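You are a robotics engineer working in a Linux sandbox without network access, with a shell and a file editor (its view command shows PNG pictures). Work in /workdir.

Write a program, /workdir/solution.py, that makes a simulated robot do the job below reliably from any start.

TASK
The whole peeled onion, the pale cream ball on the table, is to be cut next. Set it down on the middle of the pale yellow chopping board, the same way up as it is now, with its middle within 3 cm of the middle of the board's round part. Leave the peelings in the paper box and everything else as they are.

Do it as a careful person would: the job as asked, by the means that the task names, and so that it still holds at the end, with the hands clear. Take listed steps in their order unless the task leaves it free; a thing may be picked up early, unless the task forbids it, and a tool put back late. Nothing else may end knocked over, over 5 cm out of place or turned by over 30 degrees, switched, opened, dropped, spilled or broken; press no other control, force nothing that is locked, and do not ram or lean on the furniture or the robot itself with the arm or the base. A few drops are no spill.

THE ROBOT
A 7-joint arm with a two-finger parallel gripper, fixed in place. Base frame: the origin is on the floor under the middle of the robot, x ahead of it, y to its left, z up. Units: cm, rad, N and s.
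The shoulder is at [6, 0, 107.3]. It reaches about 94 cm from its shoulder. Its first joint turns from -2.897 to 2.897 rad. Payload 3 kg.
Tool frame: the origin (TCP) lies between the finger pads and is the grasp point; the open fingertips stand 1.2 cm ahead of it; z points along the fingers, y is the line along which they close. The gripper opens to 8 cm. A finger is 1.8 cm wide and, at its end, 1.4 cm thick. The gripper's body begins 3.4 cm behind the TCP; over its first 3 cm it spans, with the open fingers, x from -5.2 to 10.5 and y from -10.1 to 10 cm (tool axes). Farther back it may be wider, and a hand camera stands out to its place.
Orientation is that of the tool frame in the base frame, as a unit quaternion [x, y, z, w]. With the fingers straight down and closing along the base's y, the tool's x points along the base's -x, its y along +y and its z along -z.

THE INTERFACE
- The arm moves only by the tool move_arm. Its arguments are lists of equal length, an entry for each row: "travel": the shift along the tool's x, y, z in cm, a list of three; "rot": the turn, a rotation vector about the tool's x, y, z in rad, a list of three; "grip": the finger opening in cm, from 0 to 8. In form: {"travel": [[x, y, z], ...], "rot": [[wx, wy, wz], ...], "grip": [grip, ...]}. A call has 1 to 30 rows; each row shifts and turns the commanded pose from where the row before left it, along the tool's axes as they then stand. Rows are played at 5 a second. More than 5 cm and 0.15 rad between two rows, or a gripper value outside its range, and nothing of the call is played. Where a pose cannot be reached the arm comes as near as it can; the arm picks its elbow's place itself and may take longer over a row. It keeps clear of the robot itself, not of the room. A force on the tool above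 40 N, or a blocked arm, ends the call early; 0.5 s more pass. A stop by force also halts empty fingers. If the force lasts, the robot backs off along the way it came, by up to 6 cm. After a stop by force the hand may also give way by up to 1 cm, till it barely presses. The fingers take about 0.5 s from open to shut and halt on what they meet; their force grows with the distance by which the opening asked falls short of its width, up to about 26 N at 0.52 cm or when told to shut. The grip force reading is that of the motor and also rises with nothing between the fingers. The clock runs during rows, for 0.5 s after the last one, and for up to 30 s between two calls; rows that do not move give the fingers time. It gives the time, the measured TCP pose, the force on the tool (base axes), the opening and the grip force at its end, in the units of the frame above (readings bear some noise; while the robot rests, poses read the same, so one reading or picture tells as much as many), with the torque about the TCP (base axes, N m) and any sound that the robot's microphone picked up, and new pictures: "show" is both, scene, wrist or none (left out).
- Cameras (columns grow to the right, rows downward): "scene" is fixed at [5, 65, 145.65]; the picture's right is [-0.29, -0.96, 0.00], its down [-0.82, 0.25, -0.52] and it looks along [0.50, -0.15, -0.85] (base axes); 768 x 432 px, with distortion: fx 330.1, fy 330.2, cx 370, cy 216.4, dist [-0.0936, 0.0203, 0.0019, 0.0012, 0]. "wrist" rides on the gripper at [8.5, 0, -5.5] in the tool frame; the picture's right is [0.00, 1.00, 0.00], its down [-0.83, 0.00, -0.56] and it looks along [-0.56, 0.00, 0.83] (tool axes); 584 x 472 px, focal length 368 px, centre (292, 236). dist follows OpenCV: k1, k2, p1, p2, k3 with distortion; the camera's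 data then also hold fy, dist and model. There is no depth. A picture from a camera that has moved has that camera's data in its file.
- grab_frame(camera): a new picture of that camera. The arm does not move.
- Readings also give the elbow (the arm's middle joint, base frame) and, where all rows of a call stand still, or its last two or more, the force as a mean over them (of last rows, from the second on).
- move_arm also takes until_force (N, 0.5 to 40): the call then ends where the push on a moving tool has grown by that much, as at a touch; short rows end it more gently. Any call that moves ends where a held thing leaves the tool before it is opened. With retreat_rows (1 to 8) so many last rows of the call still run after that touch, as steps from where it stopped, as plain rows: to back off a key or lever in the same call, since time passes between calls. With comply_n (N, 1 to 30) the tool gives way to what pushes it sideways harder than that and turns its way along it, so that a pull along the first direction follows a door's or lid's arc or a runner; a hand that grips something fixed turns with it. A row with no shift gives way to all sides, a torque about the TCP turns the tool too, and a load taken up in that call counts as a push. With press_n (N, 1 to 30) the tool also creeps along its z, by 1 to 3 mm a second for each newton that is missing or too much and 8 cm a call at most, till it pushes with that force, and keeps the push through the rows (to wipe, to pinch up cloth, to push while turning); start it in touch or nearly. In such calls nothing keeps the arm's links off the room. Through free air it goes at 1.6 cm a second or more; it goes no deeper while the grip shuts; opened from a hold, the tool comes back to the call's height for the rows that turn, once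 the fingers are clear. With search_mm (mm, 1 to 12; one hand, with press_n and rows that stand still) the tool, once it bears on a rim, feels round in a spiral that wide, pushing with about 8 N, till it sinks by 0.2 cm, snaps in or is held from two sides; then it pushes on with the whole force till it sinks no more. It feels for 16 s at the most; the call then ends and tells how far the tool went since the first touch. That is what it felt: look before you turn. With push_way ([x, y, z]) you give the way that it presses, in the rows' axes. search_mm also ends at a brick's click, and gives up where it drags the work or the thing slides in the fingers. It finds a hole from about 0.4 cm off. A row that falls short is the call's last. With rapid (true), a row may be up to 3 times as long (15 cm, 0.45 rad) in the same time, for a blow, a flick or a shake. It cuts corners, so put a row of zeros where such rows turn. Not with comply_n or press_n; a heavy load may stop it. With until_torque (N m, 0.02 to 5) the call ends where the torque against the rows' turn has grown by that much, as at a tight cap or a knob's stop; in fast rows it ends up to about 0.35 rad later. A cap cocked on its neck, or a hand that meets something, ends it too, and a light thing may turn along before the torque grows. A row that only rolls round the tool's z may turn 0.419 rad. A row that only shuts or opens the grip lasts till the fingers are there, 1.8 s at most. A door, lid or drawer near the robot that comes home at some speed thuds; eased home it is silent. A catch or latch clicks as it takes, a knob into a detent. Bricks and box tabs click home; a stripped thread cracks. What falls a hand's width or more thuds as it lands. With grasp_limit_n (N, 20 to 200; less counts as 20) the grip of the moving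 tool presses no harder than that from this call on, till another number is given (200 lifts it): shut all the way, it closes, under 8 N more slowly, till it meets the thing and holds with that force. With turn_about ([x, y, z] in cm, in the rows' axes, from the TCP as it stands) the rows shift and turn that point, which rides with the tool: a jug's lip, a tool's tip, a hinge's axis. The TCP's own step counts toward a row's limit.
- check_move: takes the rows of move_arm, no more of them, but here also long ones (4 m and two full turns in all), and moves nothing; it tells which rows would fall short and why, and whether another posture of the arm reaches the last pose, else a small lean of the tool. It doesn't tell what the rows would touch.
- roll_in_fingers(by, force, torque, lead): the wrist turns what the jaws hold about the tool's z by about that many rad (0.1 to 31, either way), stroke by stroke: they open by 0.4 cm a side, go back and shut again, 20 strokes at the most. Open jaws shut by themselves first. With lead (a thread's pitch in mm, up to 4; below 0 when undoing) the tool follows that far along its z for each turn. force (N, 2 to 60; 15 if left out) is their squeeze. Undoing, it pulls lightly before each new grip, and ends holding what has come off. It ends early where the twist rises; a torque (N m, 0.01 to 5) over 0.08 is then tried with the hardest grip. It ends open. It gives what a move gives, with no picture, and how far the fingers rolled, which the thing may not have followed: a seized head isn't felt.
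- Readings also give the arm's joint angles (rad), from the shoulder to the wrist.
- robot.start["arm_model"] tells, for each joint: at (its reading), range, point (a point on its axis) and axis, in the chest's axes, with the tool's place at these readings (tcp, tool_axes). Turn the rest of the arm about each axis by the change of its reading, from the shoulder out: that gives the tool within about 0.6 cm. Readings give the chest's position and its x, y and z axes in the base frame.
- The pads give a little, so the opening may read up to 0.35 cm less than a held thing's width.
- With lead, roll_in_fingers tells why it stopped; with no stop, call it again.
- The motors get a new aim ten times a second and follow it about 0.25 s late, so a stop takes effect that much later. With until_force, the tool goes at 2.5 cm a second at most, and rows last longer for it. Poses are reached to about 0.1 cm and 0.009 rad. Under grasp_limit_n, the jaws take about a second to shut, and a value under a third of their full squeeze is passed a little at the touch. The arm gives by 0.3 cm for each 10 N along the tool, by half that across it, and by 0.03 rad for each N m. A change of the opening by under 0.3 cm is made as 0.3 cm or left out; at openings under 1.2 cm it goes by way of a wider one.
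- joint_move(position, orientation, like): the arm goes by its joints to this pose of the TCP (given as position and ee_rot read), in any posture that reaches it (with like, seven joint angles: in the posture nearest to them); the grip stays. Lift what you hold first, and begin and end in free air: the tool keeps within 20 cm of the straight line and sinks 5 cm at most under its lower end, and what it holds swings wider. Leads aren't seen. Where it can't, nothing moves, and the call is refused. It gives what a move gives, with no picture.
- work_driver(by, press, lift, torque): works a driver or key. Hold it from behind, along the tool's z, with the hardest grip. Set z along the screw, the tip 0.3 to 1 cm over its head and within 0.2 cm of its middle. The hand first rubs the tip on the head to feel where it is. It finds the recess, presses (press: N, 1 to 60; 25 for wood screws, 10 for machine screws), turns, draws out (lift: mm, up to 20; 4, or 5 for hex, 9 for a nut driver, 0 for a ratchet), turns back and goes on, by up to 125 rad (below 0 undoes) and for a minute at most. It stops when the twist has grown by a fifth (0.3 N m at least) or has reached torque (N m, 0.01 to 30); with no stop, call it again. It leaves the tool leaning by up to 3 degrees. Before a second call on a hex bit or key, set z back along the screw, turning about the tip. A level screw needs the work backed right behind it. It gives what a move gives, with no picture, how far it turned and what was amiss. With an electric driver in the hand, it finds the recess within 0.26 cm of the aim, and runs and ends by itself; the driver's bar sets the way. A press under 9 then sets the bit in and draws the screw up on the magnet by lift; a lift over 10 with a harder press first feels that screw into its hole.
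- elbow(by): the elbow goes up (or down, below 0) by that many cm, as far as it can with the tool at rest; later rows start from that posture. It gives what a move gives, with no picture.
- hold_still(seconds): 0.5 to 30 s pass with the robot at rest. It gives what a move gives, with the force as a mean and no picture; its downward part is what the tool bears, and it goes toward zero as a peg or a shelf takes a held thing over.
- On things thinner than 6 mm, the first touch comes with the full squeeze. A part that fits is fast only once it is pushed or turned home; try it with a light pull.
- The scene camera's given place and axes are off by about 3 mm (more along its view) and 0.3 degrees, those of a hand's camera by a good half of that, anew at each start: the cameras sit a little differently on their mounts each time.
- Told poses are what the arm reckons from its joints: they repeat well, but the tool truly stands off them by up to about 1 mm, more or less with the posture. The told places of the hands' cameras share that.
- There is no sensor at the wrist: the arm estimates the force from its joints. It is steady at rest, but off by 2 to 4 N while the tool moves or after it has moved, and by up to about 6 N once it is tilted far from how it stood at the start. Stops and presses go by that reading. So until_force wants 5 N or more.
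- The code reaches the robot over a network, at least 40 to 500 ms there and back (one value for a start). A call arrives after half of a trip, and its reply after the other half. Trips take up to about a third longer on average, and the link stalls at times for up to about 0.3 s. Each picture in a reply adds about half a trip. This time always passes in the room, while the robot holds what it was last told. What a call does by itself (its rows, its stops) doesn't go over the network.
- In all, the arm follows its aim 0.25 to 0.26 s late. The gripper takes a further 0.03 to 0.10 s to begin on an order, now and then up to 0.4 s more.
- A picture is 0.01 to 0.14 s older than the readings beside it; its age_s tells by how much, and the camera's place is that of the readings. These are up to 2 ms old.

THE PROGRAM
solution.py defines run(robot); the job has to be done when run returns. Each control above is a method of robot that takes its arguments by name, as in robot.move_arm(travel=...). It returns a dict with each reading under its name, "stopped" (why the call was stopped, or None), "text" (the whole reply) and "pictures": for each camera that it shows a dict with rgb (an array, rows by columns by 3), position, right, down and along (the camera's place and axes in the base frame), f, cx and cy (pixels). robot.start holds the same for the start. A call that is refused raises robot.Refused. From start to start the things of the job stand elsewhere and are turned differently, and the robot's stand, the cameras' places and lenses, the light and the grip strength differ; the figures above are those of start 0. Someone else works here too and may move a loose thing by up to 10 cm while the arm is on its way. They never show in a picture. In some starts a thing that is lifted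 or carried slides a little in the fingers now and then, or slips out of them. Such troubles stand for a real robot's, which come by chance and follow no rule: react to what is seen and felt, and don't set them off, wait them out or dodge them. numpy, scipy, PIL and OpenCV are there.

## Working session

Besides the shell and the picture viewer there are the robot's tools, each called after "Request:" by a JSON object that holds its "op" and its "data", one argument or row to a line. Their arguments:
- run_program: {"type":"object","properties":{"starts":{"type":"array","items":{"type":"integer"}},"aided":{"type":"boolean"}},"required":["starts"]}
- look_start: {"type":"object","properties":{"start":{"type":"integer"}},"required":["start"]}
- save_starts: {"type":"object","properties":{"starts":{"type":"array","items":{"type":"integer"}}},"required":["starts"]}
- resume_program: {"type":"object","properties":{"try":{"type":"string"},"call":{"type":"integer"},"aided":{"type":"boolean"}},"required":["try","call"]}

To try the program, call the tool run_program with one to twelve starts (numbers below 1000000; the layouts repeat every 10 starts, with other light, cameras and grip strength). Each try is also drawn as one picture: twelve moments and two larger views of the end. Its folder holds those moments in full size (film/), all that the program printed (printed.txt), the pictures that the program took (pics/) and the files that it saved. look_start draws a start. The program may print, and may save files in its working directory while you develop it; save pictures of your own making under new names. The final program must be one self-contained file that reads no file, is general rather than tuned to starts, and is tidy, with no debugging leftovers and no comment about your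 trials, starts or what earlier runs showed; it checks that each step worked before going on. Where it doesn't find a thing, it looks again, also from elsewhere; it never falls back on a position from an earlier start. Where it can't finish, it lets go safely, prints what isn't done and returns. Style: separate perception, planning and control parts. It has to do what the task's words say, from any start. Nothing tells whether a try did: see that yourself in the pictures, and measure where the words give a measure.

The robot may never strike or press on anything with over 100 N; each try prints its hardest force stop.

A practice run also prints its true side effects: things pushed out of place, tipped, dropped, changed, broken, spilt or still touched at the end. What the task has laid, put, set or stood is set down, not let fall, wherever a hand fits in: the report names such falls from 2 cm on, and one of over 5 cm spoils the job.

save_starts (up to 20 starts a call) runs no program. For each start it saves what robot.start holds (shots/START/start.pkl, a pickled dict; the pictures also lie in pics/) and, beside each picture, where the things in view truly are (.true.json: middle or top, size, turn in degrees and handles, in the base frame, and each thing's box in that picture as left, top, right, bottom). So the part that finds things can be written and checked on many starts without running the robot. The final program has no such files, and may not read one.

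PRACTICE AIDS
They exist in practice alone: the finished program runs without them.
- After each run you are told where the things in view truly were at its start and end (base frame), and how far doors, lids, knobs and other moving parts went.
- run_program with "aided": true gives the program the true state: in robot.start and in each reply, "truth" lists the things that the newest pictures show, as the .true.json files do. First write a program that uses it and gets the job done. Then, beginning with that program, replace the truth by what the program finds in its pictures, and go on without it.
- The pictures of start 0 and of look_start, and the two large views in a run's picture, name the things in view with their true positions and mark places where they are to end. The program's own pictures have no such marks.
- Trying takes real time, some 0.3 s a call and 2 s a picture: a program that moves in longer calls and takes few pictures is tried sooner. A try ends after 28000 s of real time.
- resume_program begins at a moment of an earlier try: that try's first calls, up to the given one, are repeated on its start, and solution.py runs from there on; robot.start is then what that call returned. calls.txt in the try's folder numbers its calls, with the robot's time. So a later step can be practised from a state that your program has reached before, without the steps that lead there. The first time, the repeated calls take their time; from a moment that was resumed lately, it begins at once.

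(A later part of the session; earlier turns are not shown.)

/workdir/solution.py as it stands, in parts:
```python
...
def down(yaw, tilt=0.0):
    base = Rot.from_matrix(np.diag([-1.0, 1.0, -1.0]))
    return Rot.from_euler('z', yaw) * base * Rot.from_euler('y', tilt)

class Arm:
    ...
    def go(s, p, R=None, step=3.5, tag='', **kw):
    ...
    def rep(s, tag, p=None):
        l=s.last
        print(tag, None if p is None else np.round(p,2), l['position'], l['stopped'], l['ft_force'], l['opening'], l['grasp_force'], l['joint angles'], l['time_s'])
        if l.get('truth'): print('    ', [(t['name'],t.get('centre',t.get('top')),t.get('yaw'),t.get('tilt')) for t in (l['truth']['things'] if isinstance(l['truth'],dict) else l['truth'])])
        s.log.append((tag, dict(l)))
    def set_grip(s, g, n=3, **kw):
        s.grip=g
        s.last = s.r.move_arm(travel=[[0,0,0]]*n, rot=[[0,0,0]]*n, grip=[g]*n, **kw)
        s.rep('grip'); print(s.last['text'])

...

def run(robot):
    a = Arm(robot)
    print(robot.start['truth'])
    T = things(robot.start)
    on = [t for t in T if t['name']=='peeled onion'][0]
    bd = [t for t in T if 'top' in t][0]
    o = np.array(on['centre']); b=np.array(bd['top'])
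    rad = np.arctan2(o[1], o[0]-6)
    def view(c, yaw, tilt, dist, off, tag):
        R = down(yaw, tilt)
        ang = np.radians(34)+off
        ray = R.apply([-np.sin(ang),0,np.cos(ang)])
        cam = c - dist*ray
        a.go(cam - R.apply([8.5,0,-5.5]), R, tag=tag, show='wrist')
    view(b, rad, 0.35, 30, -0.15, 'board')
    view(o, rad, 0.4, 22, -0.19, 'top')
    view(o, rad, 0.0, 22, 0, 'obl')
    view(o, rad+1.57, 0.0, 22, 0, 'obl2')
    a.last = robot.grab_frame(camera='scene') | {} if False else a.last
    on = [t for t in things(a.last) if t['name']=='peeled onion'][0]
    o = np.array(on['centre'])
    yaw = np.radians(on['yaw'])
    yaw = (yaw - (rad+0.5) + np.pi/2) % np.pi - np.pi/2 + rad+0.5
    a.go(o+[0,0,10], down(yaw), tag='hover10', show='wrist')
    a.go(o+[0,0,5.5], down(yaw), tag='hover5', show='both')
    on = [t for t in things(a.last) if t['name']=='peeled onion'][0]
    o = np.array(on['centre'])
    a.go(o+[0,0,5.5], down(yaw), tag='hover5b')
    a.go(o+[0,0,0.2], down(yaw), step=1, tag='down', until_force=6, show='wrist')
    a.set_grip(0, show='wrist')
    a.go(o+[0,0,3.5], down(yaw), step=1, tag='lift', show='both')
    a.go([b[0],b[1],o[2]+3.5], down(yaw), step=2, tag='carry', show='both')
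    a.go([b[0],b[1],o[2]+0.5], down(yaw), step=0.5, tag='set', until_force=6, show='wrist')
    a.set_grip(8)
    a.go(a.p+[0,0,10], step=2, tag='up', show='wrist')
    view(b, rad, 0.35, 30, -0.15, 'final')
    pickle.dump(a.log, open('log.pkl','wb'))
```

View /tmp/a.png

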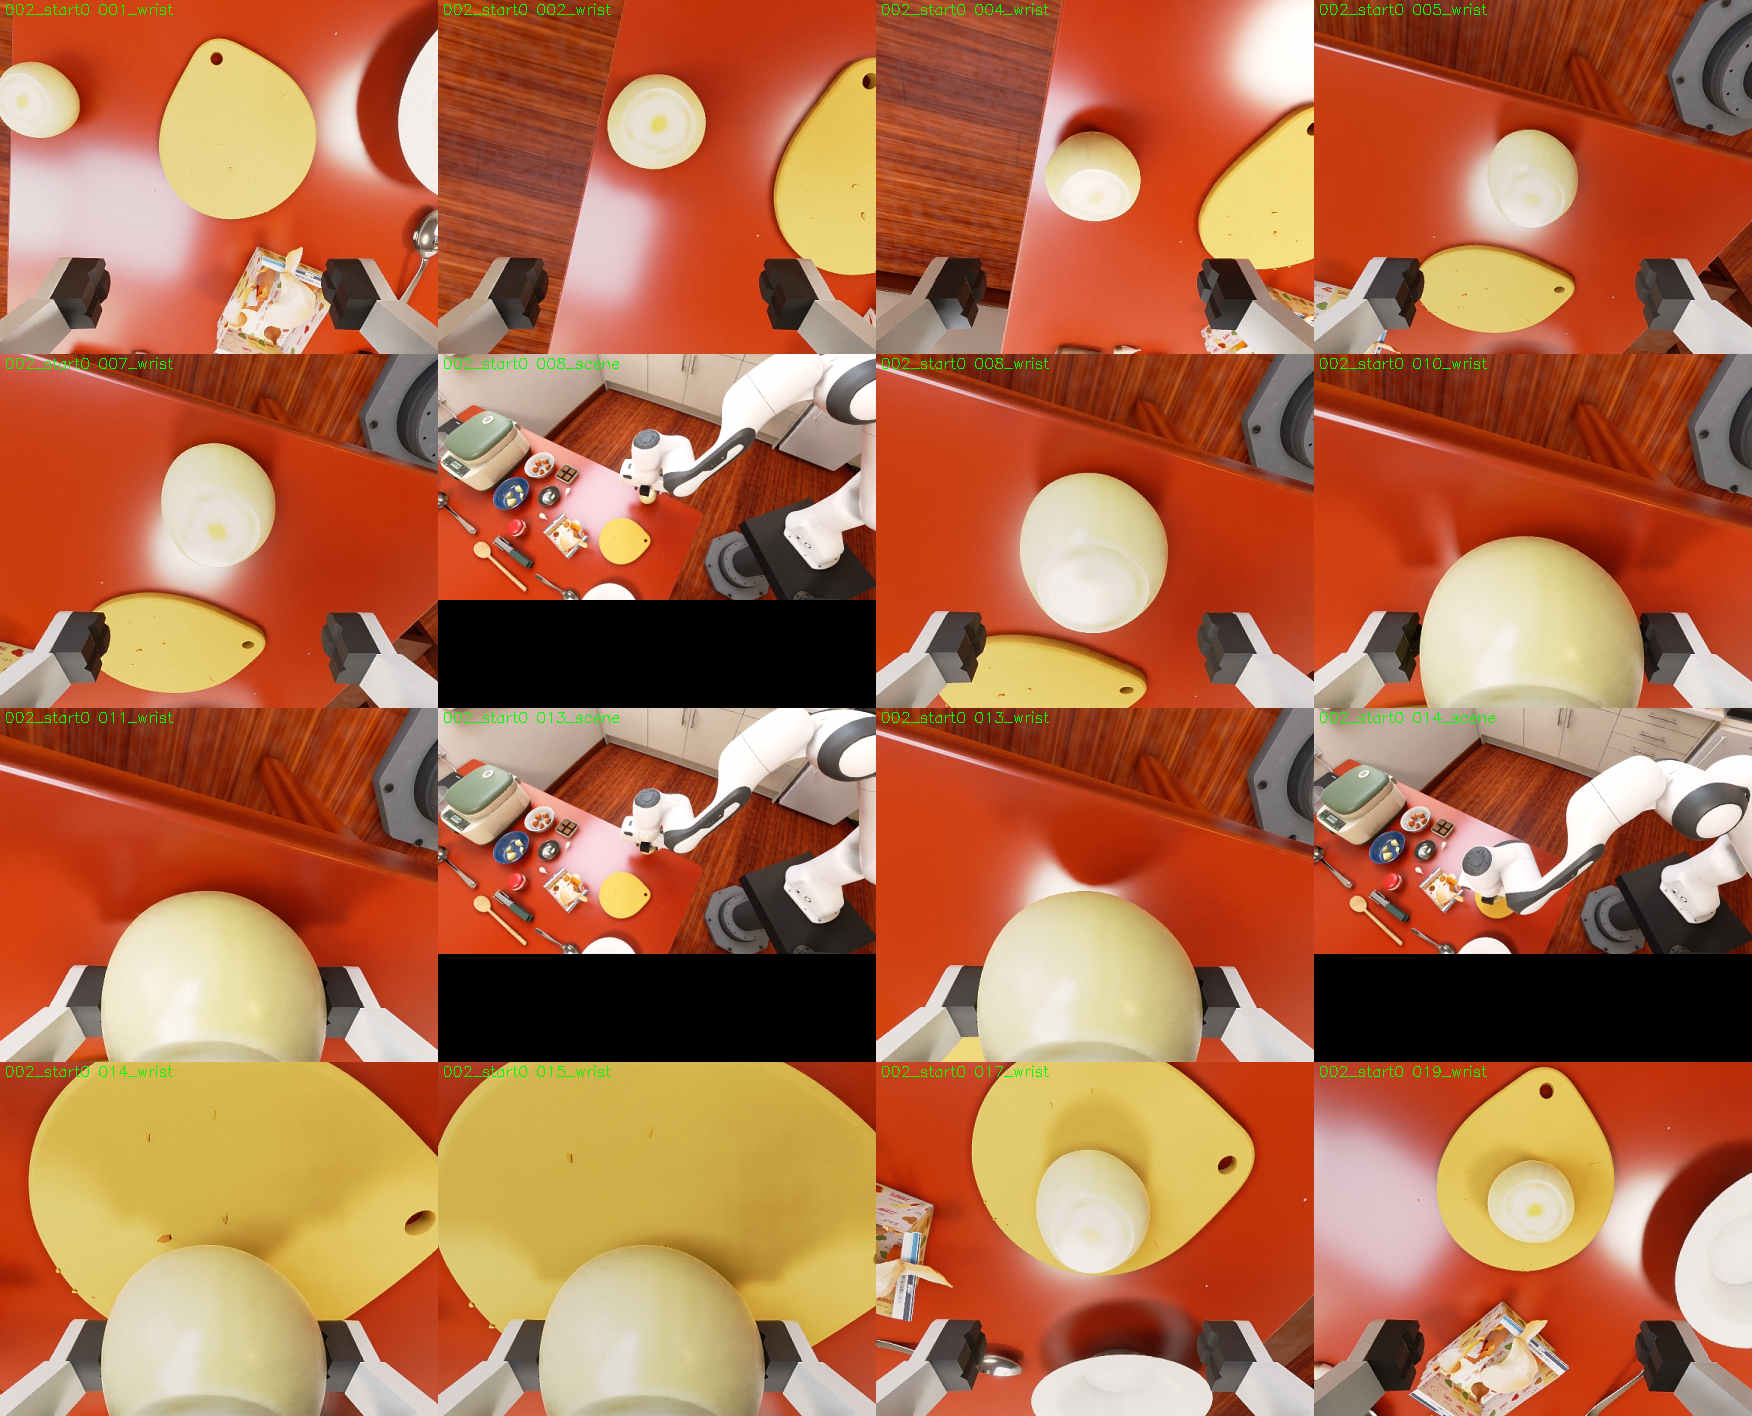

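View /tmp/b.png

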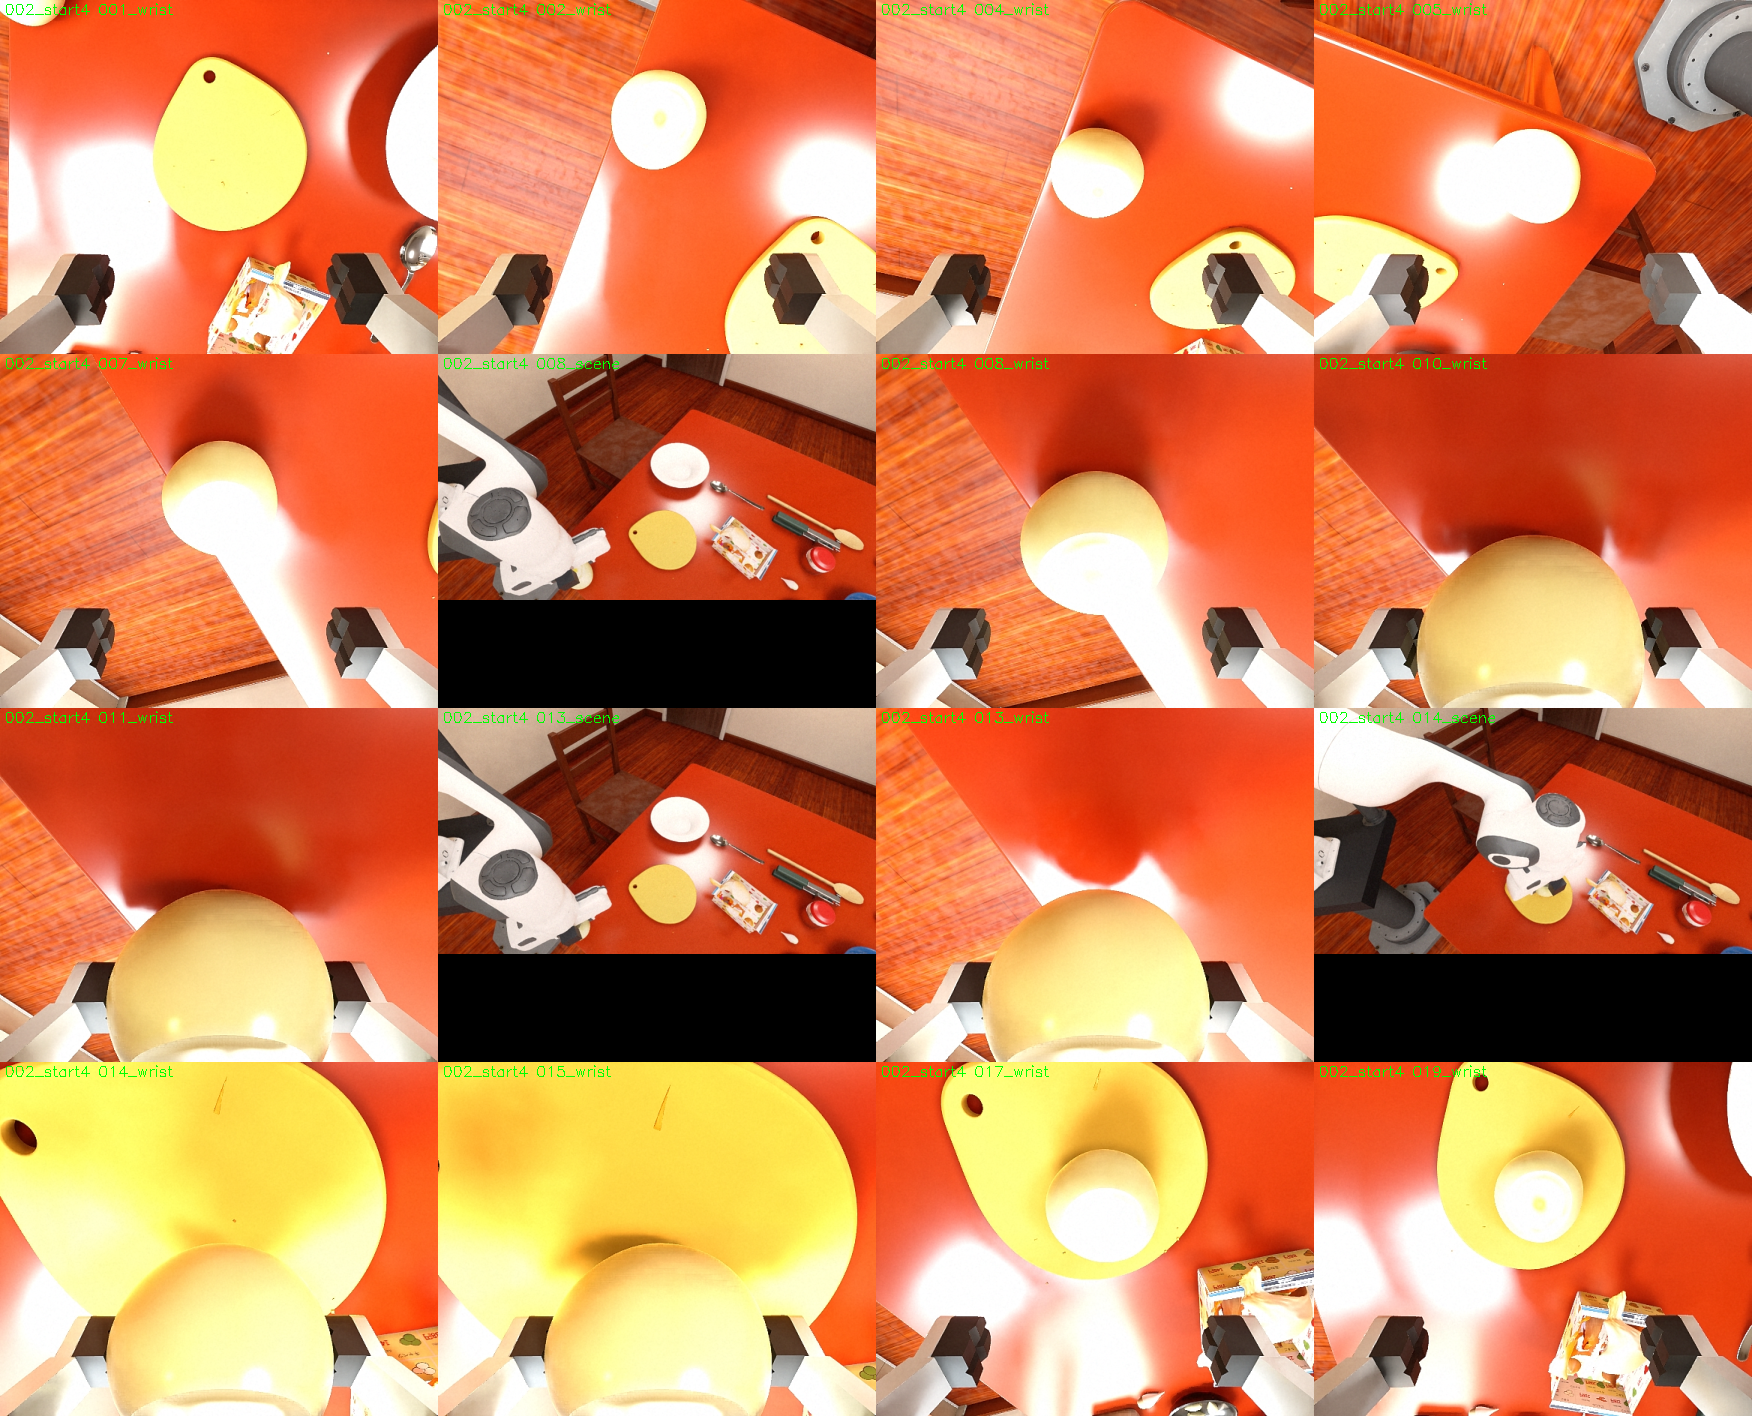

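```bash
cd /workdir; python3 - <<'EOF'
s=open('solution.py').read()
s=s[:s.index('def run(robot)')]
s=s.replace("""        if l.get('truth'): print('    ', [(t['name'],t.get('centre',t.get('top')),t.get('yaw'),t.get('tilt')) for t in (l['truth']['things'] if isinstance(l['truth'],dict) else l['truth'])])
""","""        if l.get('truth'): print('    ', [(t.get('centre',t.get('top')),t.get('yaw'),t.get('tilt')) for t in l['truth'] if t['name']=='peeled onion' or 'top' in t])
""").replace("; print(s.last['text'])","").replace(", l['joint angles']","")
s+='''
def run(robot):
    a = Arm(robot)
    a.rep('start')
    st={}
    def upd():
        for t in a.last.get('truth') or []:
            if t['name']=='peeled onion': st['on']=t
            if 'top' in t: st['b']=np.array(t['top'])
        return np.array(st['on']['centre']), st['b']
    o,b=upd()
    rad = np.arctan2(o[1], o[0]-6)
    def view(c, yaw, obl, dist, tag, show='wrist'):
        R = down(yaw)
        ang = np.radians(obl)
        ray = R.apply([-np.sin(ang),0,np.cos(ang)])
        cam = c - dist*ray
        a.go(cam - R.apply([8.5,0,-5.5]), R, tag=tag, show=show)
    view(b, rad, 30, 34, 'board'); o,b=upd()
    view(o, rad, 17, 22, 'v1'); o,b=upd()
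    view(o, rad+1.6, 17, 22, 'v2'); o,b=upd()
    yaw = np.radians(st['on']['yaw'])
    yaw = (yaw - (rad+0.5) + np.pi/2) % np.pi - np.pi/2 + rad+0.5
    view(o, yaw, 17, 22, 'v3'); o,b=upd()
    for k in range(3):
        for j in range(3):
            yaw = np.radians(st['on']['yaw'])
            yaw = (yaw - (rad+0.5) + np.pi/2) % np.pi - np.pi/2 + rad+0.5
            a.go(o+[0,0,6], down(yaw), tag='hover', show='both'); o0=o; o,b=upd()
            if np.linalg.norm(o-o0)<0.15: break
        a.go(o+[0,0,0.2], down(yaw), step=1, tag='down', until_force=6, show='wrist')
        a.set_grip(0, show='wrist')
        a.go(o+[0,0,3.2], down(yaw), step=1, tag='lift', show='both'); _,b=upd()
        if a.last['opening']>6:
            a.go([b[0],b[1],o[2]+3.2], down(yaw), step=2, tag='carry', show='both'); _,b=upd()
        if a.last['opening']>6:
            a.go([b[0],b[1],o[2]+3.2], down(yaw), step=2, tag='carry2'); 
            a.go([b[0],b[1],o[2]+0.5], down(yaw), step=0.5, tag='set', until_force=6, show='wrist')
        else: print(a.last['text'])
        a.set_grip(8)
        a.go(a.p+[0,0,6], step=2, tag='up', show='wrist'); o,b=upd()
        view(o, yaw, 17, 22, 'f1'); o,b=upd()
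        view(b, rad, 30, 32, 'f2', 'both'); o,b=upd()
        if np.linalg.norm((o-b)[:2])<2 or o[2]<70: break
    pickle.dump(a.log, open('log.pkl','wb'))
'''
open('solution.py','w').write(s)
EOF
```

```text
(no output)
```

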